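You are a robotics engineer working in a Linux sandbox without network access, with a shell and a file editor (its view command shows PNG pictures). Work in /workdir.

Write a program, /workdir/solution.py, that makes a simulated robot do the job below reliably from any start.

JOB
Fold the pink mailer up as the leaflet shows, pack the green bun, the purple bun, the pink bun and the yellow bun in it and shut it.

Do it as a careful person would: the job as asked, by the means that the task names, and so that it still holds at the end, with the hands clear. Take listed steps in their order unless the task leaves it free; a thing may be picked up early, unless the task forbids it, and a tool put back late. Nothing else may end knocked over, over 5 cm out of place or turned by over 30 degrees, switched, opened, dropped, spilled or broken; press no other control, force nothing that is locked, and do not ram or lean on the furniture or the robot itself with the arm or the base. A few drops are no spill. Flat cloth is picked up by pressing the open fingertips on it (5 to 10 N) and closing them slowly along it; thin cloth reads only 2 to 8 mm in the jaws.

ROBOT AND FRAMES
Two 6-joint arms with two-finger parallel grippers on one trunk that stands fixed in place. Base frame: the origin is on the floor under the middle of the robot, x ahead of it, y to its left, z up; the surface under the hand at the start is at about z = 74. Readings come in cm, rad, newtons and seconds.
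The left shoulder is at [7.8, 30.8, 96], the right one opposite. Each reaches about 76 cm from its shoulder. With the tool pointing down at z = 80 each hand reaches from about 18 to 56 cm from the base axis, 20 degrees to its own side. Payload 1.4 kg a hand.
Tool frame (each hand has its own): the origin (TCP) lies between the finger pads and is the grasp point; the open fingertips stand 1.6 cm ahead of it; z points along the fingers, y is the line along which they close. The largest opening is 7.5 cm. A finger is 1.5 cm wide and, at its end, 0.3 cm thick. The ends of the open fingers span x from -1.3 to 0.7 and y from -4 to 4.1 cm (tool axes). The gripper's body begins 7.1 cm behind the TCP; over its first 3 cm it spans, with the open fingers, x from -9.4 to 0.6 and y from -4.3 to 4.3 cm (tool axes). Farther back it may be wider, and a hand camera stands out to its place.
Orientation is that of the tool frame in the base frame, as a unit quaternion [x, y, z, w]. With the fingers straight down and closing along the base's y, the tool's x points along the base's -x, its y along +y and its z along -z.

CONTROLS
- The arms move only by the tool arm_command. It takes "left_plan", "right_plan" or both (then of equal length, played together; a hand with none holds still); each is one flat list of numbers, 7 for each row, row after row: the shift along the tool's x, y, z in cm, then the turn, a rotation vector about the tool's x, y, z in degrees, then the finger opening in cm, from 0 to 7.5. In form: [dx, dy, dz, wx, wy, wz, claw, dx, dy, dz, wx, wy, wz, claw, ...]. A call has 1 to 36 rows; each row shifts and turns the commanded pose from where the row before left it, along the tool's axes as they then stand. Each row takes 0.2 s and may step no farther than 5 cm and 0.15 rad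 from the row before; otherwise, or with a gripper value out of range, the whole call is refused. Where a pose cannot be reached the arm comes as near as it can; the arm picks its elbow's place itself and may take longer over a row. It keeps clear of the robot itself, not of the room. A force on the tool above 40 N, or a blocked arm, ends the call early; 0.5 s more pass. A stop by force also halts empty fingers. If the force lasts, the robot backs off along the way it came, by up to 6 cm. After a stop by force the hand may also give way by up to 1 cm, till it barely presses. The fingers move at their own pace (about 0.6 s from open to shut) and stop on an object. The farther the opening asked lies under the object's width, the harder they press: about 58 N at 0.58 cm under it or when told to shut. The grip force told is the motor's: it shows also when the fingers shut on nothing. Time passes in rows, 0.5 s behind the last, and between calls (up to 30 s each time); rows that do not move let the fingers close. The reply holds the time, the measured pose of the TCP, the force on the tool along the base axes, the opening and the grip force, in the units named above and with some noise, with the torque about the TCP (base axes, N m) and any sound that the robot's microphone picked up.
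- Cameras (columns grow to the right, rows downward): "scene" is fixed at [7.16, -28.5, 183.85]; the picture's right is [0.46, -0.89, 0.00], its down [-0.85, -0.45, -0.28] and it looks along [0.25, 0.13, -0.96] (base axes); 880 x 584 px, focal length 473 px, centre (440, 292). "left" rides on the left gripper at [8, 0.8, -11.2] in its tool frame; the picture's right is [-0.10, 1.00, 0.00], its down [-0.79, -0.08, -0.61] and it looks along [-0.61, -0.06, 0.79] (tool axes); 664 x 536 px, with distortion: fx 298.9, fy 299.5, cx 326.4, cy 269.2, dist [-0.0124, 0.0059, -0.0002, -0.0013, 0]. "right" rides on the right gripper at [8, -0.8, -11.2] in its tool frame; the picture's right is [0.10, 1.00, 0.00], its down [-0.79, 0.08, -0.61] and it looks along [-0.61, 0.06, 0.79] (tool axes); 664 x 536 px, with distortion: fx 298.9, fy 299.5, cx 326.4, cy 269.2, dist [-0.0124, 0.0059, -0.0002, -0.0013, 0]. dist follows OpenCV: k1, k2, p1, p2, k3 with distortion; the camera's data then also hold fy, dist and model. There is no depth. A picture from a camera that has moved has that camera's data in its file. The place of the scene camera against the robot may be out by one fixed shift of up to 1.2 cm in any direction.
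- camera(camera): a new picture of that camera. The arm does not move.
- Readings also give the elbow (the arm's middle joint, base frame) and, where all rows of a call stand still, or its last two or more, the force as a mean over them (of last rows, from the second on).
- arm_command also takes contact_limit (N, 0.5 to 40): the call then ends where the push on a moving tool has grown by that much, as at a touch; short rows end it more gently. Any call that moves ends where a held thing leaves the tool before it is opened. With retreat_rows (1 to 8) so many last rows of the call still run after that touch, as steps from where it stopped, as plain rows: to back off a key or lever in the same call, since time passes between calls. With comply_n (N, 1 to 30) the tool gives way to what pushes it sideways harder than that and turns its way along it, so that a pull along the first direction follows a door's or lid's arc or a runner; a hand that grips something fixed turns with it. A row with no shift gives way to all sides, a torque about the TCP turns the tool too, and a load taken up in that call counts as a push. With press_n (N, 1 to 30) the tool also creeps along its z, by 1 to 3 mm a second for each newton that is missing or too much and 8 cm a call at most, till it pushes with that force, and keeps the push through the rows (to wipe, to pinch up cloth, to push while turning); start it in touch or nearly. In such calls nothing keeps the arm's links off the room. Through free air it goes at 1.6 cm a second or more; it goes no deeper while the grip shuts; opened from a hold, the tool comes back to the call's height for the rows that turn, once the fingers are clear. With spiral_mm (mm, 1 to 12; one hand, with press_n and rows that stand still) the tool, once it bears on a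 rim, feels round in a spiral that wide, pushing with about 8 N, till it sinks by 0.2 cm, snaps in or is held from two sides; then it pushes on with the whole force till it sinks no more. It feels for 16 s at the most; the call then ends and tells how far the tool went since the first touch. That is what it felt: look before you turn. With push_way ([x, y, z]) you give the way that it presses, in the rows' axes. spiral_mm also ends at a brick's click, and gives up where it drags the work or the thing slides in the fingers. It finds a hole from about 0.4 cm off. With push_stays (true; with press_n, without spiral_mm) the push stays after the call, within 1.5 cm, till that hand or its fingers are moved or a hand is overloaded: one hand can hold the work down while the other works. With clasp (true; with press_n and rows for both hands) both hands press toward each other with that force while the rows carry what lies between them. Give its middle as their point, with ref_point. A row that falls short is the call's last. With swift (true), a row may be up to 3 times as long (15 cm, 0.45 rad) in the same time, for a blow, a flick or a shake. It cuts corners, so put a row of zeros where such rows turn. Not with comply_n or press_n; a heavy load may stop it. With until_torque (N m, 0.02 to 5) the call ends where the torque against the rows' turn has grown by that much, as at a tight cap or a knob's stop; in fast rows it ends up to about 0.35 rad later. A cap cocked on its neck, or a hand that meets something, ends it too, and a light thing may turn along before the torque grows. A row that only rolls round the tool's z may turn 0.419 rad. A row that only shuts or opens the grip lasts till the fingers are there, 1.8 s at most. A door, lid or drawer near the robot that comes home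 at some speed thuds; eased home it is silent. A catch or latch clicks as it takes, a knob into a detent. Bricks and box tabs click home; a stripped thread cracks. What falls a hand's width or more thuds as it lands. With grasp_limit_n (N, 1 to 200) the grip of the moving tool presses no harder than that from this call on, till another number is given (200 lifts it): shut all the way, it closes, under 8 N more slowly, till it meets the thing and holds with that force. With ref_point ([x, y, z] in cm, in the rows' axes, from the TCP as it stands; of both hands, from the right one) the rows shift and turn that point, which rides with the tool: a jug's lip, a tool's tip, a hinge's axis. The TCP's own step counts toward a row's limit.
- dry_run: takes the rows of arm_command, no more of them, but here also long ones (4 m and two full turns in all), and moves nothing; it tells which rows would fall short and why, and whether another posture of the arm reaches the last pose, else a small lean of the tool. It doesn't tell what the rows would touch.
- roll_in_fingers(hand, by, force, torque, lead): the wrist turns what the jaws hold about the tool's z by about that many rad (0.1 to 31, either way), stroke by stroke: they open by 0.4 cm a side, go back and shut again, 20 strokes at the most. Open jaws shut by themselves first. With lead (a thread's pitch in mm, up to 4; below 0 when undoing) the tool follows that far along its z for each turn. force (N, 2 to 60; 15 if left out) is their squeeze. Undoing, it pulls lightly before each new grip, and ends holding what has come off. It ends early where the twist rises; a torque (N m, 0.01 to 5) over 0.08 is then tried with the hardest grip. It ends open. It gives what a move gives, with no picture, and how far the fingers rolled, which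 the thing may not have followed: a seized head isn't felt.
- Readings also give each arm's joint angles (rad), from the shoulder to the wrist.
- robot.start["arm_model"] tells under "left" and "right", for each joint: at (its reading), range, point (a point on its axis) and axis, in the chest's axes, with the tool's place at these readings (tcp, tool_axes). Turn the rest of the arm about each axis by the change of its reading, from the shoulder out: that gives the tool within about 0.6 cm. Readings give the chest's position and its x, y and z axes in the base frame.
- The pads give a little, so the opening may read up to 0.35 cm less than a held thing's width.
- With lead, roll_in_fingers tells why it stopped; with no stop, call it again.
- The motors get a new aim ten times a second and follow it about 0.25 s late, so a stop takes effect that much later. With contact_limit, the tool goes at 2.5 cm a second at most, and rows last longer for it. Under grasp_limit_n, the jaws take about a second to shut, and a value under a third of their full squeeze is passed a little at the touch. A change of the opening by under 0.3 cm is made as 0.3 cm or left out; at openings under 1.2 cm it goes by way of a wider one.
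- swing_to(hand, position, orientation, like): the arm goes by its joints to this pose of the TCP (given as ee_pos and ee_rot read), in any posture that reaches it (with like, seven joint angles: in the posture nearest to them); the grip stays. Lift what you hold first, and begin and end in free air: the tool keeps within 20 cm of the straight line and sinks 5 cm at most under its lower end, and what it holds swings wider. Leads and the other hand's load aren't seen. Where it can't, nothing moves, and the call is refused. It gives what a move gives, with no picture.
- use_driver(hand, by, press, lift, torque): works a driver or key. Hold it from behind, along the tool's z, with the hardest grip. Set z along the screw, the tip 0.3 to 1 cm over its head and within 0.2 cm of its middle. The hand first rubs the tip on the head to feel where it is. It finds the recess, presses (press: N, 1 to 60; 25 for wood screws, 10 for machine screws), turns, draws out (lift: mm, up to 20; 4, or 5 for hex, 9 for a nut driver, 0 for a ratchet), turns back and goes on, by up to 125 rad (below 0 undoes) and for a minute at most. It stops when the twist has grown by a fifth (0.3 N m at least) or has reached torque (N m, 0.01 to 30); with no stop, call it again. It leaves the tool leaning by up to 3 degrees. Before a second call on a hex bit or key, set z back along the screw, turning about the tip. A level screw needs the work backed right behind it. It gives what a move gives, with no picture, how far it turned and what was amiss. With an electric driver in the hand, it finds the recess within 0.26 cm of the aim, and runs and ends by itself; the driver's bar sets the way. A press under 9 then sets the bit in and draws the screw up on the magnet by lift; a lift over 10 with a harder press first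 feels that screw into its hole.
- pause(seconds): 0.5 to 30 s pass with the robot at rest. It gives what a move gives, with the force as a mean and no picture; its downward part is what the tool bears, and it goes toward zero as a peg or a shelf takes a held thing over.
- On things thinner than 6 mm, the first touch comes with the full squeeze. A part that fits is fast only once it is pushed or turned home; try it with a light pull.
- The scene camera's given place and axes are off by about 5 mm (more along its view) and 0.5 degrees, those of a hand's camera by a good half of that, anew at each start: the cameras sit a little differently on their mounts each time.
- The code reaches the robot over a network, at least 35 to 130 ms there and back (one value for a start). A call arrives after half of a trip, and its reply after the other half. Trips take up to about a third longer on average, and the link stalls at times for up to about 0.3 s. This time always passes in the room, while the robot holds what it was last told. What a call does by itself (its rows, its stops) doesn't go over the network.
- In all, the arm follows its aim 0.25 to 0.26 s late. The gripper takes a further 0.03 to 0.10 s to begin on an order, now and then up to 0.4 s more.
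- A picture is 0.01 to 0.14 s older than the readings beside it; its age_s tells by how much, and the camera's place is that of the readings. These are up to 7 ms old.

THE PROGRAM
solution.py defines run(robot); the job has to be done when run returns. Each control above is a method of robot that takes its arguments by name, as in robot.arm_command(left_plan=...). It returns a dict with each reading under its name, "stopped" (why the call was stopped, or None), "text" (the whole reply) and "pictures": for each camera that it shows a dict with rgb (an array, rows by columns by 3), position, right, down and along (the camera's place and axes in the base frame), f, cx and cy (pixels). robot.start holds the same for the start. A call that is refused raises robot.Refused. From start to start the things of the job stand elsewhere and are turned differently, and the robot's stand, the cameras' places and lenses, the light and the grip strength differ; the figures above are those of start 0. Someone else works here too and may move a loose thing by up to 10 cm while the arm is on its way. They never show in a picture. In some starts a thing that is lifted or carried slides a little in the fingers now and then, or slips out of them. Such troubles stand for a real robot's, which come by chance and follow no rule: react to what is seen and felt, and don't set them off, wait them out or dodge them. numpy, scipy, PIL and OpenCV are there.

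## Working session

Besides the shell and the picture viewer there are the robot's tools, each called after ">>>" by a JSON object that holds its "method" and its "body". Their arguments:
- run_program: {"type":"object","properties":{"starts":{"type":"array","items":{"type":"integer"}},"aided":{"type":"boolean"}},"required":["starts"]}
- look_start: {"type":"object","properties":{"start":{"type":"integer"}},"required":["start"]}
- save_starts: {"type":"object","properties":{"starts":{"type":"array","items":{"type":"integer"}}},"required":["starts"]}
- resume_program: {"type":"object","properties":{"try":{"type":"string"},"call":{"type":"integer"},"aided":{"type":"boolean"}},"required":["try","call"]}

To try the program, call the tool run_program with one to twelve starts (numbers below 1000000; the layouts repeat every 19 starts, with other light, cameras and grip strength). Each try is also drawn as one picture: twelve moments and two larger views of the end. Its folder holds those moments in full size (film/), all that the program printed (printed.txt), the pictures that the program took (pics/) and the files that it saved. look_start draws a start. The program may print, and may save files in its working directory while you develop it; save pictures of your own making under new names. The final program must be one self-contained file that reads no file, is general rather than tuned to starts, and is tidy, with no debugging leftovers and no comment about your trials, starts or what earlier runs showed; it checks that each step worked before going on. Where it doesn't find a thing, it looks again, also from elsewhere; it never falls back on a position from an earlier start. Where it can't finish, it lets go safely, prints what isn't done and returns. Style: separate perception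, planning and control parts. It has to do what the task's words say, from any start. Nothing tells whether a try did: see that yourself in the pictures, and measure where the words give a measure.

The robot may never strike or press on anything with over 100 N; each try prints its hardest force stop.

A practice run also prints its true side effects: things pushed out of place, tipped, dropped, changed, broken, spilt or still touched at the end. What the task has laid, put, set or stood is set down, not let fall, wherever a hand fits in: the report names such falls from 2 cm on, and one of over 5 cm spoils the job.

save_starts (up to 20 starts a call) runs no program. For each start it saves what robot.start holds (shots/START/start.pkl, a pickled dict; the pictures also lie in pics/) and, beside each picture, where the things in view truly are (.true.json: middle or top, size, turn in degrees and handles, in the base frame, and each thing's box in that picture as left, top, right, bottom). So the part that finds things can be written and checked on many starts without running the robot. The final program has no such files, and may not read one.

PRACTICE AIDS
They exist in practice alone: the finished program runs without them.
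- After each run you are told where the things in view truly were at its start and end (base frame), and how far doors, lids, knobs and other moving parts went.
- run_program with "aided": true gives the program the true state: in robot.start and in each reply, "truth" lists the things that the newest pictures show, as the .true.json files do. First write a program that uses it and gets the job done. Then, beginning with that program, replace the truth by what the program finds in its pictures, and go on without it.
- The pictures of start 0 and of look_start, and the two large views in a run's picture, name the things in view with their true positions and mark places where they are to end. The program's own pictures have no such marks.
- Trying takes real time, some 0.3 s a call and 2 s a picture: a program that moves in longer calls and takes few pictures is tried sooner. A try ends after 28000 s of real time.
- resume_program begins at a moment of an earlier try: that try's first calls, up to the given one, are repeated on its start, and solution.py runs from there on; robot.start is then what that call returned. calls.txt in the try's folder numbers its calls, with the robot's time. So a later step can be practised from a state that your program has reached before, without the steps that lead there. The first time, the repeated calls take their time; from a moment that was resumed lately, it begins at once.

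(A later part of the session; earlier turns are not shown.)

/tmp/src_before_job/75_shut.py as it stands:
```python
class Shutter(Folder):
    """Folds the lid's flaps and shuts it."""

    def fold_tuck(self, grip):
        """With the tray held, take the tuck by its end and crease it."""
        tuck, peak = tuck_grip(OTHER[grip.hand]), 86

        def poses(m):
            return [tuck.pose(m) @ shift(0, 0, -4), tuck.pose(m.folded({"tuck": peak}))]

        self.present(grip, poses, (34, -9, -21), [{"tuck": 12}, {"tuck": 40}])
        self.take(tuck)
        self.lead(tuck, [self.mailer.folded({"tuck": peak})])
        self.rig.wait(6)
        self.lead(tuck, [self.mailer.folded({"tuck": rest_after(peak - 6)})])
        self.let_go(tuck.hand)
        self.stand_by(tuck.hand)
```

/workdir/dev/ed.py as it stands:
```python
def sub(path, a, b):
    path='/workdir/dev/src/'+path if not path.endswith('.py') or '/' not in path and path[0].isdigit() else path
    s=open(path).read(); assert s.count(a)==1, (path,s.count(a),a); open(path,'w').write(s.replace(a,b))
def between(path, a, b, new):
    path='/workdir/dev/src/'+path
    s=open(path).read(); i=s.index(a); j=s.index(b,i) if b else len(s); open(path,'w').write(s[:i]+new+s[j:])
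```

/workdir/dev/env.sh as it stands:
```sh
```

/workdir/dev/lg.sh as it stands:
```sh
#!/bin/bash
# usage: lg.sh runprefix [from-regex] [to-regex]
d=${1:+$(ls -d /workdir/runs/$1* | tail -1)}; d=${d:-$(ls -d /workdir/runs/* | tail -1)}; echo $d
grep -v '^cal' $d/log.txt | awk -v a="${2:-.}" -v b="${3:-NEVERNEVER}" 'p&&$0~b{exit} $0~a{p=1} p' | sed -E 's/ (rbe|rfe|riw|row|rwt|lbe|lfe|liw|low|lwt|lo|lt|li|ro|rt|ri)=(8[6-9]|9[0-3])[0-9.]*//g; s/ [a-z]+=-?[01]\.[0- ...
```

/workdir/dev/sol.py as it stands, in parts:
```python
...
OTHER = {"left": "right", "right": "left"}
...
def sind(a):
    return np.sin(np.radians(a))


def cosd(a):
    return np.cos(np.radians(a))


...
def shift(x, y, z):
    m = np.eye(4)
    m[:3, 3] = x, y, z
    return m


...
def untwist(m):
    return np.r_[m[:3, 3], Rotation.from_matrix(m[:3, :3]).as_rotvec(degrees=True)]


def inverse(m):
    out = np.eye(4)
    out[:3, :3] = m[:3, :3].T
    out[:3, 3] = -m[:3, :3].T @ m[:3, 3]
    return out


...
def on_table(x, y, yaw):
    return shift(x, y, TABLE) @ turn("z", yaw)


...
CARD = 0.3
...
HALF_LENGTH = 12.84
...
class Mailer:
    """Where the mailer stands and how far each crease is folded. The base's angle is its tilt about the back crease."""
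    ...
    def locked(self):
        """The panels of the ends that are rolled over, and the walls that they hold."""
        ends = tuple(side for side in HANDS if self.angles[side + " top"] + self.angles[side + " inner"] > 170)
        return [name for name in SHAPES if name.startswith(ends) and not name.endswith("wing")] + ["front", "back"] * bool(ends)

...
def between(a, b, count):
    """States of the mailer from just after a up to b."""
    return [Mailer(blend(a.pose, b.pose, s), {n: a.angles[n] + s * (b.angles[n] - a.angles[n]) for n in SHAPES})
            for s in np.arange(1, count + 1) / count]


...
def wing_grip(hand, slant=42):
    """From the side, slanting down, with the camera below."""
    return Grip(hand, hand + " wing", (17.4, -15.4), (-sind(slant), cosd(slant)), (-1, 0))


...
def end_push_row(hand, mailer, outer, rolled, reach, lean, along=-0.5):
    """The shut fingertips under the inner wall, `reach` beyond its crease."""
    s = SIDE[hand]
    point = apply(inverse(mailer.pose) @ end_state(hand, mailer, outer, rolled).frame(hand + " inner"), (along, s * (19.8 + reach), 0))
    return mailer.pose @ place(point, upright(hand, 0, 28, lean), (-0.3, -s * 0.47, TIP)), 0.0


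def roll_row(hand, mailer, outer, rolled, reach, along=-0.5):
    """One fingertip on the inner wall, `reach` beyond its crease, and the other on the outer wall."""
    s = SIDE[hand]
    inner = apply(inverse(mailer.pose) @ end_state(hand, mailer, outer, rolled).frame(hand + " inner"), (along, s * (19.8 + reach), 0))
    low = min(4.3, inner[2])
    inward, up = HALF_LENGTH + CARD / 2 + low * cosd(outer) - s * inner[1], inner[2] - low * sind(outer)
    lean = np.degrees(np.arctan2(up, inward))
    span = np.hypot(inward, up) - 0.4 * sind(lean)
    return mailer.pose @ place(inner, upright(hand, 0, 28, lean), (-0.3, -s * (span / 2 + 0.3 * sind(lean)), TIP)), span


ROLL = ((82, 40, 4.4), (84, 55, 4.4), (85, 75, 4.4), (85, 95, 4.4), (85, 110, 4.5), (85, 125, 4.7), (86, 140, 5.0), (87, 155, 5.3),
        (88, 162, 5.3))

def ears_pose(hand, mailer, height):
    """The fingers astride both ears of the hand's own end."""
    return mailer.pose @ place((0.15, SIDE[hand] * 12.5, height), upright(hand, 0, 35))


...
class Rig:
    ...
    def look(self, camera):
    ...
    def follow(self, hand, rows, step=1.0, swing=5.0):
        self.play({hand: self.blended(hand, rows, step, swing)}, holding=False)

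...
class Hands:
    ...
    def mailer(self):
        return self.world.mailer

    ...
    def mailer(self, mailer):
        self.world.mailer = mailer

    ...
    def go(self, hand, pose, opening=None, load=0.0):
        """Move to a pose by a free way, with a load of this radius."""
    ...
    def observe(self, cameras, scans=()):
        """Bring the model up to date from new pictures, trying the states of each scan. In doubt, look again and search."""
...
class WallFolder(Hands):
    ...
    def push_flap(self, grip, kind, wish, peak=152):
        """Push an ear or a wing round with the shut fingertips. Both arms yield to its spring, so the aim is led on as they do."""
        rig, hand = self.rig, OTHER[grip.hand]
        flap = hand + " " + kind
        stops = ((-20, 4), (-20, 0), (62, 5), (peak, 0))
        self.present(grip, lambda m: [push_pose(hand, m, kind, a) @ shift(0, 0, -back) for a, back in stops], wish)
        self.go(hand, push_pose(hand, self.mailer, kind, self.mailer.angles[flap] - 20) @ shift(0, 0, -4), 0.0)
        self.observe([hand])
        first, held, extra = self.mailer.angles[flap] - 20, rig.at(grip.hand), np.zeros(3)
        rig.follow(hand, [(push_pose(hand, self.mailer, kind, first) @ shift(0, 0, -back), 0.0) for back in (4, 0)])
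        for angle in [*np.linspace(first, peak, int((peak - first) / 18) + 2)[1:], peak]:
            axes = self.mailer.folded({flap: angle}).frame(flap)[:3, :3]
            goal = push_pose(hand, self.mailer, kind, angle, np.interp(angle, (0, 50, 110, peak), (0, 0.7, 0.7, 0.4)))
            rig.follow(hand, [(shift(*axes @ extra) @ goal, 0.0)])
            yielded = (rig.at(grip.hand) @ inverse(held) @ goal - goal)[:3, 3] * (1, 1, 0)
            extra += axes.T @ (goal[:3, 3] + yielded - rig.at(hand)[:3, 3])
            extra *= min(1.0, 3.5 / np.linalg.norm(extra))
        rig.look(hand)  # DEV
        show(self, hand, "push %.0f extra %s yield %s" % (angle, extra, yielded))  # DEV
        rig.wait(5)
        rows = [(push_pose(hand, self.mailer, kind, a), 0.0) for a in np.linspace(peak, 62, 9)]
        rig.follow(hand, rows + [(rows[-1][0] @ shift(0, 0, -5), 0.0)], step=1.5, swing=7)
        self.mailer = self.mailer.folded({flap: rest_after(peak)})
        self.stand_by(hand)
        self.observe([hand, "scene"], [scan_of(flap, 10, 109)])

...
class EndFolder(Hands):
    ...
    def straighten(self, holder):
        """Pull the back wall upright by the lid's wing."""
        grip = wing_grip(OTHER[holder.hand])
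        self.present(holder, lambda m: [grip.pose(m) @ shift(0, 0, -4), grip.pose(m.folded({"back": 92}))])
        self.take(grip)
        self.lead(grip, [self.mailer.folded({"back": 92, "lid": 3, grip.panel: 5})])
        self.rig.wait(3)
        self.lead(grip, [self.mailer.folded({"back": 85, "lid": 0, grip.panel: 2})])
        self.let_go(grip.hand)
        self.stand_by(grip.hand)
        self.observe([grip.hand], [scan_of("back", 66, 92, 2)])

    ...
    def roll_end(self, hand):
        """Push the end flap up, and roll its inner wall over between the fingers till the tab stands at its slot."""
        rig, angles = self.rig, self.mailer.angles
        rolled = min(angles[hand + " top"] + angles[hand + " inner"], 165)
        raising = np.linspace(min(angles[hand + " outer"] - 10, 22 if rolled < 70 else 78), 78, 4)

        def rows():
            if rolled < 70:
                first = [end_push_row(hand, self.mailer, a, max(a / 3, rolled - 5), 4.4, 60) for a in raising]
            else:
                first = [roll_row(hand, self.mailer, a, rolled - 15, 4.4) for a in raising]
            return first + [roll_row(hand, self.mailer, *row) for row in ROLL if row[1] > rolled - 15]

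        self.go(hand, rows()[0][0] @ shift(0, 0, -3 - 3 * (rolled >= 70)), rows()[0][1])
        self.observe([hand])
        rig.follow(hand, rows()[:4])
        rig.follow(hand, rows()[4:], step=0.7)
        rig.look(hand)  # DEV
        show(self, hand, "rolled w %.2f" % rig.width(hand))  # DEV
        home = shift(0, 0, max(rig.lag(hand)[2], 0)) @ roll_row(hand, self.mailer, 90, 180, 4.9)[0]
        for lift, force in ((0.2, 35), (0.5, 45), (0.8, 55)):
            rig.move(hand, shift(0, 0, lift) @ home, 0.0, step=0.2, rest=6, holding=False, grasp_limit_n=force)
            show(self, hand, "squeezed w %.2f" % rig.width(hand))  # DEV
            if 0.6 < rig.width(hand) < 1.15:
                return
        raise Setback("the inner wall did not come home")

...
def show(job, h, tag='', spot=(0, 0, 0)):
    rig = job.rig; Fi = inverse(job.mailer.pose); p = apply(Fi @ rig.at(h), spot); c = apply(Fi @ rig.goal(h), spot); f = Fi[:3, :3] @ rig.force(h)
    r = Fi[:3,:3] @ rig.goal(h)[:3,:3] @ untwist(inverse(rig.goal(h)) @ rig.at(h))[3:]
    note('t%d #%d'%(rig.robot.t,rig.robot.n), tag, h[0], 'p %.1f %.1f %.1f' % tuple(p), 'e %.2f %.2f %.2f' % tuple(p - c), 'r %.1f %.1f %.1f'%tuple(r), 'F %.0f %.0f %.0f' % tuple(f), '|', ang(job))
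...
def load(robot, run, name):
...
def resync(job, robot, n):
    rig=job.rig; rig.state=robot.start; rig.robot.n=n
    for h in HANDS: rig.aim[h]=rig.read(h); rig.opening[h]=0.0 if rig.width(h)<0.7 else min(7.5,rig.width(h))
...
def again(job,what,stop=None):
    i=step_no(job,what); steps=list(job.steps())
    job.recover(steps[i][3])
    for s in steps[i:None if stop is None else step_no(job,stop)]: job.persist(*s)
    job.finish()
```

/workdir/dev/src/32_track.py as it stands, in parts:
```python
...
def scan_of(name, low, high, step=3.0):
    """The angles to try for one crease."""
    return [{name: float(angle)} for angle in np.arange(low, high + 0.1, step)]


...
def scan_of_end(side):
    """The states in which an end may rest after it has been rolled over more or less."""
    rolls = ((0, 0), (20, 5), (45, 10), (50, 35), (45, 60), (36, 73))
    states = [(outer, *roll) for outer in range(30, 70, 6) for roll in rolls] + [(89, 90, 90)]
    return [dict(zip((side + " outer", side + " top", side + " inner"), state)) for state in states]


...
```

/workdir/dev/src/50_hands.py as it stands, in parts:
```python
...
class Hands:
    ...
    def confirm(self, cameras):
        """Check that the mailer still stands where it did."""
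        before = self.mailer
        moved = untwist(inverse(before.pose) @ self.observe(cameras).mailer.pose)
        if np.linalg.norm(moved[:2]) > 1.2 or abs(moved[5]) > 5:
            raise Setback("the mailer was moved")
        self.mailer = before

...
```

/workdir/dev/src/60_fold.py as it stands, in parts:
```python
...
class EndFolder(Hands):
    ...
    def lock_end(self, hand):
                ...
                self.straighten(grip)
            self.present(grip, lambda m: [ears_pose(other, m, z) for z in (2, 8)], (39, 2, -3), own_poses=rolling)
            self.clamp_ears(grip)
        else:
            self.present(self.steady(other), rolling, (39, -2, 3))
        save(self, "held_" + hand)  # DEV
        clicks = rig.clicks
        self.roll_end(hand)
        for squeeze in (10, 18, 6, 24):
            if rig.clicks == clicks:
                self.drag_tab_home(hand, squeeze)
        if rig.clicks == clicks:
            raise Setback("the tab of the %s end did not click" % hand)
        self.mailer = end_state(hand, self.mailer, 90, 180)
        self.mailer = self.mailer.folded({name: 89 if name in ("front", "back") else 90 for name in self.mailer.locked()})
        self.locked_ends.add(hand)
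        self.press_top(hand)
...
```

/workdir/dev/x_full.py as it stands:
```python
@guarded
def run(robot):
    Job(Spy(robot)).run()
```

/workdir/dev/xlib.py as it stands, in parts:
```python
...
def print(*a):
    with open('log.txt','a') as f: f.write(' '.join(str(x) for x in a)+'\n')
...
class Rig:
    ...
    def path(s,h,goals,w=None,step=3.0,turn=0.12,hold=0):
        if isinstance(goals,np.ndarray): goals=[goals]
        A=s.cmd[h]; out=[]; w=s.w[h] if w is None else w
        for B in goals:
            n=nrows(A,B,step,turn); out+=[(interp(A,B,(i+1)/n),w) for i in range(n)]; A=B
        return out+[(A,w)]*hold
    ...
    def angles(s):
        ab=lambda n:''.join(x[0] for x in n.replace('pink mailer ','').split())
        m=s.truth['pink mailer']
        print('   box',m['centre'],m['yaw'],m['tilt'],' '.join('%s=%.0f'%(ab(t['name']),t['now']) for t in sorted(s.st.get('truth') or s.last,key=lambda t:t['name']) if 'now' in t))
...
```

```bash
cd /workdir/dev; . ./env.sh; python3 - <<'E'
from ed import *
sub('37_plan.py','''    inward, up = HALF_LENGTH + CARD / 2 + low * cosd(outer) - s * inner[1], inner[2] - low * sind(outer)
''','''    inward, up = HALF_LENGTH + CARD / 2 + low * cosd(outer) / sind(outer) - s * inner[1], inner[2] - low
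''')
sub('37_plan.py','''def ears_pose(''','''def rolling_rows(hand, mailer):
    """The way that raises an end from where it rests and rolls it over: a push with shut fingers, or astride it if it is bent well over."""
    outer, rolled = mailer.angles[hand + " outer"], np.clip(mailer.angles[hand + " top"] + mailer.angles[hand + " inner"], 0, 140)
    if rolled < 65:
        first, done = [end_push_row(hand, mailer, a, rolled + a / 3, 4.4, 60) for a in np.linspace(min(outer - 10, 22), 78, 4)], rolled + 33
    else:
        first, done = [roll_row(hand, mailer, a, rolled + a / 3 - 22, 4.4) for a in np.linspace(np.clip(outer - 8, 42, 78), 82, 4)], rolled + 10
    return first + [roll_row(hand, mailer, *row) for row in ROLL if row[1] > done]


def ears_pose(''')
between('60_fold.py','''        rig, angles = self.rig, self.mailer.angles
        rolled = min(''','''        rig.look(hand)  # DEV
        show(self, hand, "rolled w''','''        rig, (pose, opening) = self.rig, rolling_rows(hand, self.mailer)[0]
        self.go(hand, pose @ shift(0, 0, -6 if opening else -3), opening)
        self.observe([hand])
        rows = rolling_rows(hand, self.mailer)
        rig.follow(hand, rows[:4])
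        rig.follow(hand, rows[4:], step=0.7)
''')
sub('60_fold.py','''        grip = wing_grip(OTHER[holder.hand])
''','''        grip, lid = wing_grip(OTHER[holder.hand]), self.mailer.angles["lid"]
''')
sub('60_fold.py','''{"back": 92, "lid": 3, grip.panel: 5}''','''{"back": 92, "lid": lid + 3, grip.panel: 5}''')
sub('60_fold.py','''{"back": 85, "lid": 0, grip.panel: 2}''','''{"back": 85, "lid": lid, grip.panel: 2}''')
E
cat > x_a.py <<'E'
@guarded
def run(robot):
    job=load(robot,'085_start35','held_right'); resync(job,robot,388); job.idle={'right'}; job.grips={}
    import ld
E
python3 - <<'E'
import sys; sys.path.insert(0,'/workdir/dev')
import subprocess; subprocess.run('./build.sh x_full.py',shell=True,cwd='/workdir/dev')
from ld import *
import sol
from sol import *
for st in [(40,0,0),(49,25,5),(50,45,10),(50,50,25),(51,40,54),(52,36,73)]:
    m=Mailer(on_table(39,2,0),{'right outer':st[0],'right top':st[1],'right inner':st[2]})
    print(st)
    for p,w in rolling_rows('right',m)[:7]:
        l=inverse(m.pose)@p; print('   ',l[:3,3],'lean %.0f'%np.degrees(np.arctan2(l[1,2],-l[2,2])),'w %.1f'%w)
E
```

```text
(40, 0, 0)
    [ -1.52 -24.52   5.05] lean 60 w 0.0
    [ -1.52 -22.1    8.45] lean 60 w 0.0
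    [ -1.52 -18.6   10.71] lean 60 w 0.0
    [ -1.52 -14.56  11.51] lean 60 w 0.0
    [ -1.52 -13.72   7.89] lean 71 w 6.5
    [ -1.52 -12.88   7.74] lean 59 w 6.3
    [ -1.52 -12.1    7.32] lean 44 w 5.9
(49, 25, 5)
    [ -1.52 -22.89   6.88] lean 60 w 0.0
    [ -1.52 -19.85   9.43] lean 60 w 0.0
    [ -1.52 -16.16  10.66] lean 60 w 0.0
    [ -1.52 -12.36  10.44] lean 60 w 0.0
    [ -1.52 -12.1    7.32] lean 44 w 5.9
    [ -1.52 -11.63   6.76] lean 30 w 5.4
    [ -1.52 -11.34   6.27] lean 17 w 5.0
(50, 45, 10)
    [ -1.52 -21.     7.63] lean 60 w 0.0
    [ -1.52 -17.82   9.33] lean 60 w 0.0
    [ -1.52 -14.36   9.72] lean 60 w 0.0
    [ -1.52 -11.12   8.84] lean 60 w 0.0
    [ -1.52 -11.63   6.76] lean 30 w 5.4
    [ -1.52 -11.34   6.27] lean 17 w 5.0
    [ -1.52 -11.1    5.7 ] lean 3 w 4.7
(50, 50, 25)
    [ -1.52 -18.33   7.01] lean 74 w 4.7
    [ -1.52 -16.15   7.33] lean 69 w 5.3
    [ -1.52 -14.17   7.43] lean 57 w 5.6
    [ -1.52 -12.33   7.24] lean 43 w 5.7
    [ -1.52 -11.63   6.76] lean 30 w 5.4
    [ -1.52 -11.34   6.27] lean 17 w 5.0
    [ -1.52 -11.1    5.7 ] lean 3 w 4.7
(51, 40, 54)
    [ -1.52 -17.32   7.07] lean 57 w 4.8
    [ -1.52 -15.32   7.14] lean 53 w 5.0
    [ -1.52 -13.54   7.03] lean 42 w 5.2
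    [ -1.52 -11.9    6.7 ] lean 29 w 5.2
    [ -1.52 -11.34   6.27] lean 17 w 5.0
    [ -1.52 -11.1    5.7 ] lean 3 w 4.7
    [ -1.52 -11.15   4.48] lean 0 w 4.1
(52, 36, 73)
    [ -1.52 -16.53   6.92] lean 44 w 4.8
    [ -1.52 -14.73   6.84] lean 39 w 4.8
    [ -1.52 -13.13   6.62] lean 30 w 4.8
    [ -1.52 -11.68   6.22] lean 17 w 4.7
    [ -1.52 -11.1    5.7 ] lean 3 w 4.7
    [ -1.52 -11.15   4.48] lean 0 w 4.1
    [ -1.52 -11.5    3.28] lean 0 w 3.2
```

```bash
cd /workdir/dev; . ./env.sh; python3 - <<'E'
from ed import *
sub('37_plan.py','if rolled < 65:','if rolled < 82:')
E
grep checkpoint ../runs/085_start35/log.txt | tail -3; cat > x_a.py <<'E'
@guarded
def run(robot):
    job=load(robot,'085_start35','held_right'); resync(job,robot,427); job.idle=set(); job.grips={}
    again(job,'lock the right end')
E
./build.sh x_a.py
```

```text
== checkpoint held_right call 579 t 956.00 (37.9 2.8 0) fw=90.3 lbe=89.5 lfe=89.2 liw=0.8 llw=1.1 low=29.7 rbe=86.2 rfe=87.2 riw=35.2 row=49.6 rwt=56.5
== checkpoint held_right call 609 t 1006.60 (38.1 2.3 -1) fw=90.4 lbe=90.3 lfe=90.3 liw=0.8 llw=1.0 low=29.8 rbe=86.2 rfe=87.2 riw=35.1 row=49.4 rwt=56.4
== checkpoint held_right call 639 t 1055.10 (38.1 2.2 -1) fw=90.1 lbe=89.7 lfe=89.7 llw=1.0 low=30.2 rbe=86.1 rfe=87.2 riw=35.1 row=49.2 rwt=56.3
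```

>>> {"method": "resume_program", "body": {"try": "085_start35", "call": 427, "aided": true}}

```text
start 35: the program ran to its end; ended at 1269 s after 345 calls; force stops 1, the hardest at 48 N; side effects: none; picture: runs/086_start35/film.png
truly, at the start (base frame, cm): pink mailer middle [36.0, 8.3, 74.1], turned -73.0 degrees; green bun middle [36.2, 39.8, 76.0], turned 33.0 degrees; pink mailer inside top [36.4, 8.5, 74.3], turned -73.0 degrees; purple bun middle [52.9, 37.8, 76.0], turned -112.0 degrees; pink bun middle [51.1, -30.8, 76.0], turned 21.0 degrees; yellow bun middle [29.3, -25.6, 76.0], turned -26.0 degrees; pink mailer left outer wall middle [31.5, 23.7, 74.1], turned to -0.0 degrees (shut 90.0, open 0.0); pink mailer left wall top middle [30.5, 27.0, 74.1], turned to -0.0 degrees (shut 90.0, open 0.0); pink mailer right front ear middle [32.4, -8.1, 74.1], turned to -0.0 degrees (shut 90.0, open 0.0); pink mailer left inner wall middle [29.5, 30.3, 74.1], turned to -0.0 degrees (shut 90.0, open 0.0); pink mailer left front ear middle [24.0, 20.2, 74.1], turned to -0.0 degrees (shut 90.0, open 0.0); pink mailer left back ear middle [39.6, 24.8, 74.1], turned to 0.0 degrees (shut 90.0, open 0.0); pink mailer front wall middle [28.1, 6.0, 74.1], turned to 0.0 degrees (shut 90.0, open 0.0); pink mailer right outer wall middle [40.6, -7.0, 74.1], turned to -0.0 degrees (shut 90.0, open 0.0); pink mailer right wall top middle [41.6, -10.3, 74.1], turned to -0.0 degrees (shut 90.0, open 0.0); pink mailer right inner wall middle [42.5, -13.6, 74.1], turned to -0.0 degrees (shut 90.0, open 0.0)
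truly, at the end (base frame, cm): pink mailer middle [31.8, 12.3, 74.1], turned -87.0 degrees; pink mailer left wall top middle [31.2, 24.8, 80.5], turned to 85.9 degrees (shut 90.0, open 0.0); pink mailer left outer wall middle [31.1, 25.1, 77.3], turned to 89.6 degrees (shut 90.0, open 0.0); pink mailer left front ear middle [28.2, 24.6, 77.2], turned to 89.4 degrees (shut 90.0, open 0.0); pink mailer left lid wing middle [31.3, 24.0, 77.9], turned to 89.1 degrees (shut 90.0, open 0.0); pink mailer left inner wall middle [31.2, 24.4, 77.4], turned to 93.4 degrees (shut 90.0, open 0.0); pink mailer lid middle [31.8, 12.3, 80.2], turned to 91.4 degrees (shut 90.0, open 0.0); pink mailer front wall middle [26.6, 12.0, 77.3], turned to 89.2 degrees (shut 90.0, open 0.0); pink mailer tuck flap middle [26.9, 12.0, 77.2], turned to 88.1 degrees (shut 90.0, open 0.0); pink mailer back wall middle [36.8, 12.5, 77.3], turned to 91.2 degrees (shut 90.0, open 0.0)
truly, parts that move: pink mailer left outer wall turns from 90 (shut) to 0 (open) degrees: -0 at the start, -0 to 90.4 on the way, 89.6 at the end; pink mailer left wall top turns from 90 (shut) to 0 (open) degrees: -0 at the start, -0 to 87 on the way, 85.9 at the end; pink mailer right front ear turns from 90 (shut) to 0 (open) degrees: -0 at the start, -0 to 92.3 on the way, 89.4 at the end; pink mailer left inner wall turns from 90 (shut) to 0 (open) degrees: -0 at the start, -0 to 111 on the way, 93.4 at the end; pink mailer left front ear turns from 90 (shut) to 0 (open) degrees: -0 at the start, -0 to 115.7 on the way, 89.4 at the end; pink mailer left back ear turns from 90 (shut) to 0 (open) degrees: 0 at the start, 0 to 92.2 on the way, 89.4 at the end; pink mailer front wall turns from 90 (shut) to 0 (open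) degrees: 0 at the start, 0 to 92.7 on the way, 89.2 at the end; pink mailer right outer wall turns from 90 (shut) to 0 (open) degrees: -0 at the start, -0 to 90.5 on the way, 89.6 at the end
could not fold the right wing: the crease of the right wing stands at only 42 degrees
```

```bash
cd /workdir/dev; W=200 ./lg.sh 086_start35 | grep -E "^##|XX|rolled|squeez|drag|heard|!!|push|pack the green bun|^t.*see" | cut -c1-190 | awk '/^## pack the purple/{s=1} /^## fold the right wing/{s=0} !s' | head -70; cat src/75_shut.py
```

```text
t709 #430 see s 39.00 3.21 -1.9 moved [-0.32  1.07 -0.43] share 0.63/142 f=76 b=78 l=-17 lo=29 rfe=85 ro=47 rt=52 ri=66 | (38.0 3.0 -1) fw=81.7 low=29.5 rbe=85.9 riw=35.5 row=50.3 rwt=56.9
t716 #435 see lrs 39.11 2.74 -0.9 moved [ 0.12 -0.46  0.97] share 0.58/871 f=84 b=78 l=-16 lo=30 rfe=84 ro=50 rt=45 ri=59 | (38.0 3.0 -1) low=29.5 riw=35.5 rlw=13.0 row=50.3 rwt=56.9
## lock the right end 0
t724 #437 see r 39.18 2.72 -0.9 moved [ 0.07 -0.02 -0.01] share 0.65/90 f=81 b=78 l=-17 lo=30 rfe=85 ro=50 rt=40 ri=53 | (38.0 3.0 -1) bw=77.8 fw=81.7 l=-15.8 rbe=85.9 riw=35.5 rlw=13.0 row=
t737 #445 see l 39.03 2.36 0.1 moved [-0.05  0.12 -0.01] share 0.62/156 f=89 b=76 l=-18 lo=30 rfe=85 ro=50 rt=40 ri=53 | (37.9 2.6 0) fw=88.1 low=29.8 rbe=85.9 riw=35.5 row=50.3 rwt=56.9
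t744 #451 see rs 39.36 2.42 -0.8 moved [ 0.34  0.06 -0.89] share 0.67/238 f=92 b=76 l=-16 lo=29 rfe=85 ro=50 rt=40 ri=53 | (38.1 2.6 -1) fw=88.0 low=29.8 rbe=85.8 riw=35.4 row=50.3 rwt=56.9
t747 #454 see rs 39.49 2.43 -1.4 moved [ 0.13  0.01 -0.64] share 0.67/221 f=86 b=86 l=-15 lo=29 rfe=85 ro=49 rt=40 ri=53 | (38.3 2.5 -1) fw=88.2 low=29.9 rbe=85.8 riw=35.4 row=50.3 rwt=56.8
t756 #458 see r 39.36 2.47 -1.2 moved [-0.13  0.04  0.26] share 0.53/117 f=91 b=86 l=-16 lo=29 rfe=85 ro=48 rt=40 ri=53 | (38.3 2.5 -1) fw=88.2 low=29.9 rbe=85.8 riw=35.4 row=50.3 rwt=56.8
t763 #461 rolled w 2.58 r p -1.2 -11.8 3.5 e 0.28 -0.07 0.55 F -3 -2 12 | (38.3 2.6 -1) low=29.9 riw=63.8 rlw=13.0 rwt=96.2
t766 #462 squeezed w 0.85 r p -1.3 -12.5 3.7 e 0.23 0.06 0.12 F 0 -0 -1 | (38.4 2.7 -1) low=30.0 riw=112.9 rlw=13.0 rwt=67.1
t769 #463 drag top w 0.86 g 33 r p -1.5 -12.4 4.3 e 0.03 0.06 0.08 F 0 -1 -0 | (38.3 2.7 -1) low=30.0 riw=109.7 rlw=13.1 rwt=70.4
t771 #464 drag 0.6 w 0.86 g 33 r p -1.5 -12.5 4.1 e 0.00 0.01 0.47 F -2 -1 11 | (38.3 2.7 -1) low=30.0 riw=109.7 rlw=13.1 rwt=70.4
t772 #465 drag 0.9 w 0.87 g 33 r p -1.4 -12.6 4.0 e 0.08 -0.12 0.65 F -6 -3 23 | (38.3 2.7 -1) low=30.0 riw=109.1 rlw=13.1 rwt=71.0
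t773 #466 drag 1.1 w 0.87 g 34 r p -1.4 -12.6 3.9 e 0.07 -0.12 0.86 F -8 -2 26 | (38.3 2.7 -1) low=30.0 riw=108.4 rlw=13.1 rwt=71.7
t774 #467 drag 1.4 w 0.87 g 33 r p -1.5 -12.7 3.7 e 0.01 -0.21 0.87 F -10 -4 28 | (38.3 2.7 -1) low=30.0 riw=107.7 rlw=13.1 rwt=72.5
t775 #468 drag 1.6 w 0.88 g 34 r p -1.6 -12.8 3.5 e -0.05 -0.24 0.94 F -10 -5 31 | (38.3 2.7 -1) low=30.0 riw=106.1 rlw=13.1 rwt=74.1
t779 #469 drag top w 0.88 g 34 r p -1.6 -12.5 4.3 e -0.12 -0.03 0.03 F 0 -0 -0 | (38.4 2.7 -1) low=30.0 riw=102.4 rlw=13.1 rwt=77.9
t780 #470 drag 0.6 w 0.88 g 34 r p -1.6 -12.6 4.1 e -0.11 -0.06 0.45 F -4 -3 14 | (38.4 2.7 -1) low=30.0 riw=102.4 rlw=13.1 rwt=77.9
t781 #471 drag 0.9 w 0.88 g 34 r p -1.6 -12.6 4.0 e -0.07 -0.14 0.68 F -7 -3 24 | (38.4 2.7 -1) low=30.0 riw=101.7 rlw=13.1 rwt=78.6
t782 #472 drag 1.1 w 0.88 g 35 r p -1.6 -12.7 3.9 e -0.07 -0.18 0.78 F -9 -3 28 | (38.4 2.7 -1) low=30.0 riw=101.0 rlw=13.1 rwt=79.4
  !! call 473 ['heard: click']
t783 #473 drag 1.4 w 0.88 g 34 r p -1.7 -12.8 3.6 e -0.18 -0.26 0.77 F -10 -4 29 | (38.4 2.7 -1) low=30.0 riw=100.6 rlw=13.1 rwt=79.7
t797 #484 see rs 39.49 2.68 -0.4 moved [0.12 0.21 0.79] share 0.61/562 f=89 b=89 l=-18 lo=30 | (38.1 3.0 0) low=30.7 rlw=13.1
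## lock the left end 0
t800 #487 see rs 39.41 2.81 -0.3 moved [-0.08  0.13  0.04] share 0.60/342 f=89 b=89 l=-18 lo=30 | (38.1 3.0 0) bw=87.8 fw=88.4 l=-15.9 rlw=13.1
t810 #494 see ls 40.00 -1.56 2.2 moved [-0.14  0.18 -0.39] share 0.55/258 f=89 b=89 l=-18 lo=32 | (38.8 -1.3 3) bw=88.0 fw=89.2 low=30.8 rlw=13.1
  !! call 496 ['stopped in row 30 (left hand): the held thing left the tool; the commanded pose is now the measured one']
  !! call 497 ['stopped in row 1 (left hand): the held thing left the tool; the commanded pose is now the measured one']
t824 #498 rolled w 2.58 l p -1.3 11.6 3.1 e 0.00 0.00 0.15 F 1 -1 -1 | (38.8 -1.3 3) fw=89.4 liw=81.7 lwt=82.2
t827 #499 squeezed w 0.86 l p -1.3 12.4 3.3 e 0.23 -0.07 0.13 F 1 -1 -1 | (38.7 -1.3 3) fw=89.4 liw=110.6 lwt=69.5
t831 #500 drag top w 0.90 g 14 l p -1.5 12.5 4.3 e 0.05 -0.05 0.04 F -0 -0 -0 | (38.7 -1.3 3) fw=89.7 liw=111.0 lwt=69.1
t833 #501 drag 0.6 w 0.90 g 13 l p -1.3 12.4 4.0 e 0.20 -0.15 0.36 F -0 -0 4 | (38.9 -1.5 3) fw=89.4 liw=110.5 lwt=69.5
t834 #502 drag 0.9 w 0.90 g 14 l p -1.3 12.4 3.9 e 0.20 -0.14 0.59 F -3 -0 12 | (38.9 -1.5 3) fw=89.4 liw=109.2 lwt=70.9
  !! call 503 ['heard: click']
t835 #503 drag 1.1 w 0.92 g 11 l p -1.3 12.4 3.7 e 0.23 -0.13 0.66 F -4 0 13 | (38.9 -1.5 3) fw=89.3 liw=99.7 lwt=80.7
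t846 #512 see ls 39.90 -1.72 2.6 moved [-0.11 -0.16  0.37] share 0.57/446 f=89 b=89 l=-16 | (38.8 -1.4 3) bw=89.2 fw=89.4 l=-16.0 rlw=13.1
## pack the green bun 0
t855 #519 see lrs 32.16 -0.42 0.5 moved [-0.18 -0.15  0.19] share 0.60/724 f=89 b=89 l=-16 | (30.9 -0.2 1) l=-16.0 rlw=13.1
t883 #530 see l 32.39 -0.66 2.3 moved [ 0.23 -0.24  1.88] share 0.54/122 f=89 b=89 l=-16 | (30.9 -0.2 1) bw=89.3 fw=89.4 l=-16.0
t895 #538 see l 31.85 -0.69 0.4 moved [-0.31 -0.27 -0.02] share 0.54/133 f=89 b=89 l=-17 | (30.5 -0.3 0) bw=89.3 fw=89.1 l=-16.6 rlw=13.1
## fold the right wing 0
t1013 #601 see l 30.35 -0.75 -0.9 moved [-0.05 -0.24  0.75] share 0.53/105 f=89 b=89 l=-17 | (29.2 -0.3 -1) bw=89.4 fw=89.0 l=-17.9
t1024 #608 see r 34.01 0.58 -5.8 moved [-0.    0.18 -0.09] share 0.49/98 f=89 b=89 l=-18 | (32.9 0.8 -6) bw=89.5 fw=89.4 l=-17.9 rlw=13.2
t1038 #621 push 153 extra [-0.73 -3.42 -0.12] yield [ 1.15  2.03 -0.  ] r p 6.4 -8.6 13.1 e 3.90 -2.78 0.23 F 5 -16 5 | (33.3 3.6 2) bw=91.2 fw=90.3 rlw=74.8
t1051 #626 see rs 33.92 2.96 -1.2 moved [-0.33  2.35  4.54] share 0.62/331 f=89 b=89 l=-4 rw=42 | (32.7 3.2 -1) bw=90.9 fw=90.8 l=-5.1
XX Setback('the crease of the right wing stands at only 42 degrees') fold_wing:2684 expect:2127
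## fold the right wing 1
t1054 #629 see sr 33.99 2.90 -1.4 moved [ 0.07 -0.06 -0.19] share 0.61/384 f=89 b=91 l=-7 rw=42 | (32.7 3.2 -1) bw=90.8 fw=91.0 l=-5.2
t1059 #634 see lrs 34.16 2.89 -1.4 moved [0.16 0.   0.01] share 0.59/728 f=89 b=93 l=-9 rw=41 | (32.7 3.2 -1) l=-5.2 rlw=42.0
t1062 #636 see l 34.00 2.75 -0.7 moved [-0.15 -0.15  0.75] share 0.52/72 f=89 b=93 l=-9 rw=41 | (32.7 3.2 -1) bw=90.8 fw=91.0 l=-5.2
t1073 #644 see r 34.82 0.28 -3.0 moved [ 0.07  0.1  -0.36] share 0.53/118 f=89 b=93 l=-9 rw=41 | (33.5 0.7 -3) bw=90.6 fw=89.3 l=-5.3 rlw=42.0
t1085 #655 push 153 extra [0.14 0.11 0.1 ] yield [ 0.   -0.01 -0.  ] r p 2.4 -9.0 12.8 e -0.15 0.04 -0.12 F -1 -1 1 | (33.5 0.6 -3) fw=89.3 l=-12.1 rlw=143.5
t1097 #660 see rs 34.84 0.17 -2.9 moved [ 0.03 -0.11  0.12] share 0.60/375 f=89 b=93 l=-18 rw=84 | (33.5 0.6 -3) bw=89.6 fw=89.3 l=-12.0
## fold the left wing 0
t1105 #665 see r 34.82 0.24 -3.1 moved [-0.03  0.07 -0.19] share 0.49/82 f=89 b=93 l=-18 rw=83 | (33.5 0.6 -3) bw=89.6 fw=89.3 l=-12.0 rlw=84.0
t1116 #672 see l 34.48 0.12 5.8 moved [0.23 0.12 0.53] share 0.63/119 f=89 b=93 l=-17 rw=83 | (33.0 0.5 6) bw=89.6 fw=89.6 rlw=84.0
t1129 #685 push 153 extra [ 0.48 -0.3   0.27] yield [ 0.05 -0.01 -0.  ] l p 3.2 8.9 12.9 e -0.43 -0.16 -0.38 F -1 1 1 | (33.0 0.5 6) fw=89.8 llw=151.5 l=-14.0
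t1141 #690 see ls 34.24 0.36 5.3 moved [-0.21  0.26 -0.46] share 0.59/397 f=89 b=93 l=-19 lw=90 rw=84 | (33.0 0.5 6) bw=89.1 fw=89.8 l=-12.2 rlw=84.0
## fold the tuck 0
t1152 #694 see l 36.66 -8.07 -10.5 moved [0.61 0.31 0.62] share 0.58/186 f=89 b=93 l=-17 lw=88 rw=82 | (35.1 -7.6 -11) bw=89.3 fw=90.0 llw=89.2 l=-12.0 rlw=84.0
t1175 #704 see ls 36.38 -7.87 -11.2 moved [-0.32  0.15 -0.68] share 0.54/443 f=89 b=93 l=-16 t=46 lw=89 rw=82 | (35.2 -7.6 -11) bw=89.3 fw=89.7 l=-8.1 rlw=84.0 tf=40.6
## shut the lid 0
t1190 #712 see lrs 33.34 12.15 3.0 moved [0.25 0.02 0.02] share 0.54/630 f=89 b=93 l=-15 t=46 lw=89 rw=83 | (32.0 12.4 3) llw=89.2 rlw=83.9 tf=40.6
  !! call 736 ['stopped in row 1 (left hand): the held thing left the tool; the commanded pose is now the measured one']
t1263 #770 see lrs 32.61 11.96 2.8 moved [-0.74 -0.16 -0.11] share 0.62/792 f=89 b=93 l=89 t=86 lw=89 rw=83 | (31.8 12.3 3) bw=91.2 fw=89.2 llw=89.1 lwt=85.9 l=91.4 riw=85.5 rlw=89.0 tf=88.1
class Shutter(WallFolder):
    """Folds the lid's flaps and shuts it."""
    LID_HOLD = (25, 5.5)

    def fold_wing(self, side):
        wing = side + " wing"
        if self.mailer.angles[wing] < 83:
            self.push_flap(self.steady(OTHER[side], *self.LID_HOLD), "wing", (34, 0, 6), 153)
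        self.expect(wing, 83)

    def fold_tuck(self, hand):
        """With the tray held, take the tuck by its end and crease it."""
        tuck, peak = tuck_grip(hand), 86
        if self.mailer.angles["tuck"] < 32:
            self.present(self.steady(OTHER[hand], *self.LID_HOLD),
                         lambda m: [tuck.pose(m) @ shift(0, 0, -4), tuck.pose(m.folded({"tuck": peak}))],
                         (34, -9, -21), [{"tuck": 12}, {"tuck": 40}])
            self.take(tuck)
            self.lead(tuck, [self.mailer.folded({"tuck": peak})])
            self.rig.wait(6)
            self.lead(tuck, [self.mailer.folded({"tuck": rest_after(peak - 6)})])
            self.let_go(hand)
            self.stand_by(hand)
            self.observe([hand, "scene"], [scan_of("tuck", 0, 69)])
        self.expect("tuck", 32)

    def set_backstop(self, hand):
        rig = self.rig
        self.go(hand, backstop_pose(hand, self.mailer, -1.5), 0.0)
        rig.move(hand, backstop_pose(hand, self.mailer, -0.4), step=1)
        rig.settle(hand)
        rig.move(hand, backstop_pose(hand, self.mailer, 0.1))

    def press_lid(self, hand):
        """Steer the tuck in between the fingers and press the lid down. Both aims are led on as the arms yield."""
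        rig, other = self.rig, OTHER[hand]
        rows = closing_rows(hand, self.mailer)
        self.go(hand, shift(0, 0, 1.5) @ rows[0][0], 6.5)
        rig.settle(hand)
        stop, backstop, extra = rig.at(other)[:3, 3], rig.goal(other), {h: np.zeros(3) for h in HANDS}
        for pose, opening, steering in rows:
            rig.play({hand: rig.blended(hand, [(shift(*extra[hand]) @ pose, opening)], step=0.7),
                      other: rig.rows(other, shift(*extra[other]) @ backstop)}, holding=False)
            yielded = (rig.at(other)[:3, 3] - stop) * (1, 1, 0)
            extra[other] -= yielded
            if steering:
                wanted = apply(pose, ridge_tip(hand, steering, opening)) + yielded * (steering > 0)
                extra[hand] += wanted - apply(rig.at(hand), ridge_tip(hand, steering, rig.width(hand)))
                extra[hand] *= min(1.0, 2.5 / np.linalg.norm(extra[hand]))
            rig.look(hand)  # DEV
            show(self, hand, "lid w %.1f yield %s extra %s" % (rig.width(hand), yielded, extra[hand]))  # DEV
        rig.wait(8)
        rig.nudge(hand, (0, 0, 9), holding=False)

    def shut_lid(self, hand):
        """A lid that has been bent forward before is in the way of carrying the mailer, which then stays where it is."""
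        other = OTHER[hand]
        if self.mailer.angles["lid"] < 8:
            self.present(self.steady(other, *self.LID_HOLD), lambda m: [row[0] for row in closing_rows(hand, m)[::2]], (32, 14, 0),
                         staying=False, own_poses=lambda m: [backstop_pose(other, m, lead) for lead in (-1.5, 0)],
                         meanwhile=lambda m: backstop_pose(other, m))
        if self.mailer.angles["lid"] < 85:
            self.set_backstop(other)
            self.press_lid(hand)
            self.rig.move(other, backstop_pose(other, self.mailer, -2.0), step=1)
            self.mailer = self.mailer.folded({"lid": 90, "tuck": 90})
            self.stand_by(hand)
            self.stand_by(other)
            self.rig.wait(10)
            self.observe(CAMERAS, [scan_of("lid", 30, 93)])
        self.expect("lid", 85)
```

```bash
cd /workdir/dev; . ./env.sh; python3 - <<'E'
from ed import *
between('32_track.py','''    backs = [mailer.angles["back"]] if''','''def scan_of_end(side):''','''    if mailer.locked():
        return scan_of("lid", -36, 0, 6)
    return [{"back": float(back), "lid": float(lid)} for back in range(0, 105, 4) for lid in (0, -12, -24, -36) if back + lid >= 0]


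''')
E
cd ../runs; for d in 077_* 083_*; do echo -n "$d: "; awk '/^## lock/{printf " | "} /^## pack/{exit} /squeezed/{printf "sq%s ",$5} /drag top/{printf "[g%s ",$8} / drag [0-9]/{d=$4; match($0,/ F [-0-9 ]+/); split(substr($0,RSTART,RLENGTH),f," "); printf "%s/%s ", d, f[4]} /heard: click/{printf "* "}' $d/log.txt; echo; done | cut -c1-250
```

```text
077_start19:  | sq0.88 [g20 0.6/11 0.9/18 * 1.1/23  | sq0.88 [g20 0.6/13 0.9/20 * 1.1/23 
077_start20:  | sq0.87 [g11 0.6/9 * 0.9/14  | sq0.84 [g10 0.6/11 * 0.9/16 
077_start21:  | sq0.86 [g13 0.6/10 0.9/12 * 1.1/12  | sq0.86 [g8 * 0.6/11 
077_start22:  | sq0.85 [g9 0.6/8 0.9/11 * 1.1/14  | sq0.85 [g7 0.6/8 * 0.9/12 
077_start23:  | sq0.86 [g32 0.6/5 * 0.9/16  | sq0.86 [g10 0.6/8 * 0.9/12 
077_start24:  | sq0.86 [g9 0.6/10 * 0.9/14  | sq0.86 [g31 0.6/11 0.9/16 1.1/21 1.4/28 1.6/29 [g31 0.6/11 0.9/18 1.1/24 1.4/28 1.6/30 [g18 0.6/10 0.9/15 1.1/21 * 1.4/24 
077_start25:  | sq0.86 [g15 0.6/5 0.9/12 * 1.1/14  | sq0.86 [g13 0.6/11 * 0.9/11 
077_start27:  | sq0.86 [g8 * 0.6/8  | sq0.86 [g11 0.6/8 * 0.9/14 
077_start29: 
077_start30:  | sq0.87 [g17 0.6/13 0.9/15 * 1.1/25  | sq0.87 [g9 0.6/11 * 0.9/15 
077_start32:  | sq0.84 [g8 0.6/6 0.9/9 * 1.1/11  | sq0.86 [g9 0.6/6 * 0.9/11 
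077_start33:  | sq0.85 [g12 0.6/7 0.9/13 * 1.1/14  | sq0.88 [g9 * 0.6/9 
083_start26:  | sq0.86 [g9 0.6/10 * 0.9/12  | sq0.86 [g13 0.6/11 * 0.9/12 
083_start28:  | sq0.86 [g9 * 0.6/10  | sq0.86 [g12 0.6/9 * 0.9/12 
083_start31:  | sq0.85 [g13 0.6/8 0.9/14 * 1.1/14  | sq0.88 [g19 0.6/13 * 0.9/18 
083_start34:  | sq0.85 [g14 0.6/9 0.9/12 * 1.1/14  | sq0.86 [g21 0.6/13 0.9/18 * 1.1/21 
083_start35:  |  |  |  |  |  |  |  |  |  | 
083_start36:  | sq0.86 [g12 0.6/9 0.9/13 * 1.1/13  | sq0.86 [g12 0.6/12 0.9/14 * 1.1/13 
083_start37:  | sq0.86 [g10 0.6/8 * 0.9/14  | sq0.86 [g7 0.6/8 * 0.9/11 
083_start42:  | sq0.88 [g18 0.6/6 0.9/15 1.1/20 * 1.4/23  | sq0.86 [g12 0.6/11 * 0.9/16 
083_start43:  | sq0.86 [g12 0.6/6 0.9/12 * 1.1/10  | sq0.86 [g10 0.6/8 * 0.9/11 
083_start46:  | sq0.87 [g8 0.6/7 * 0.9/12  | sq0.86 [g19 0.6/15 * 0.9/24 
083_start48:  | sq0.87 [g8 0.6/8 * 0.9/9  | sq0.87 [g19 0.6/14 * 0.9/19 
083_start52:  | sq0.86 [g8 0.6/9 * 0.9/13  | sq0.86 [g19 0.6/12 0.9/20 * 1.1/26 
```

```bash
cd /workdir/dev; . ./env.sh; python3 - <<'E'
from ed import *
sub('60_fold.py','for squeeze in (10, 18, 6, 24):','for squeeze in (10, 6, 14, 5, 20, 7):')
E
./build.sh x_full.py; timeout 400 python3 fake.py 16 3 2>&1 | tail -8
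```

```text
16 FAIL AttributeError("'NoneType' object has no attribute 'mailer'") run persist pack confirm t 451 calls 240 cpu 23
     ## raise the front and back walls 0 stand [36  8 10] [36.  8. 10.] 0.17
3 FAIL AttributeError("'NoneType' object has no attribute 'mailer'") run persist pack confirm t 427 calls 218 cpu 27
     ## raise the front and back walls 0 stand [36  8 10] [36.  8. 10.] 0.17
```

```bash
cd /workdir/dev; . ./env.sh; python3 - <<'E'
from ed import *
sub('50_hands.py','''        moved = untwist(inverse(before.pose) @ self.observe(cameras).mailer.pose)
''','''        self.observe(cameras)
        moved = untwist(inverse(before.pose) @ self.mailer.pose)
''')
E
./build.sh x_full.py; timeout 500 python3 fake.py 16 3 2>&1 | tail -8
```

```text
16 ok t 715 calls 377 cpu 35
     ## raise the front and back walls 0 stand [36  8 10] [36.  8. 10.] 0.17
3 ok t 698 calls 355 cpu 43
     ## raise the front and back walls 0 stand [36  8 10] [36.  8. 10.] 0.17
```

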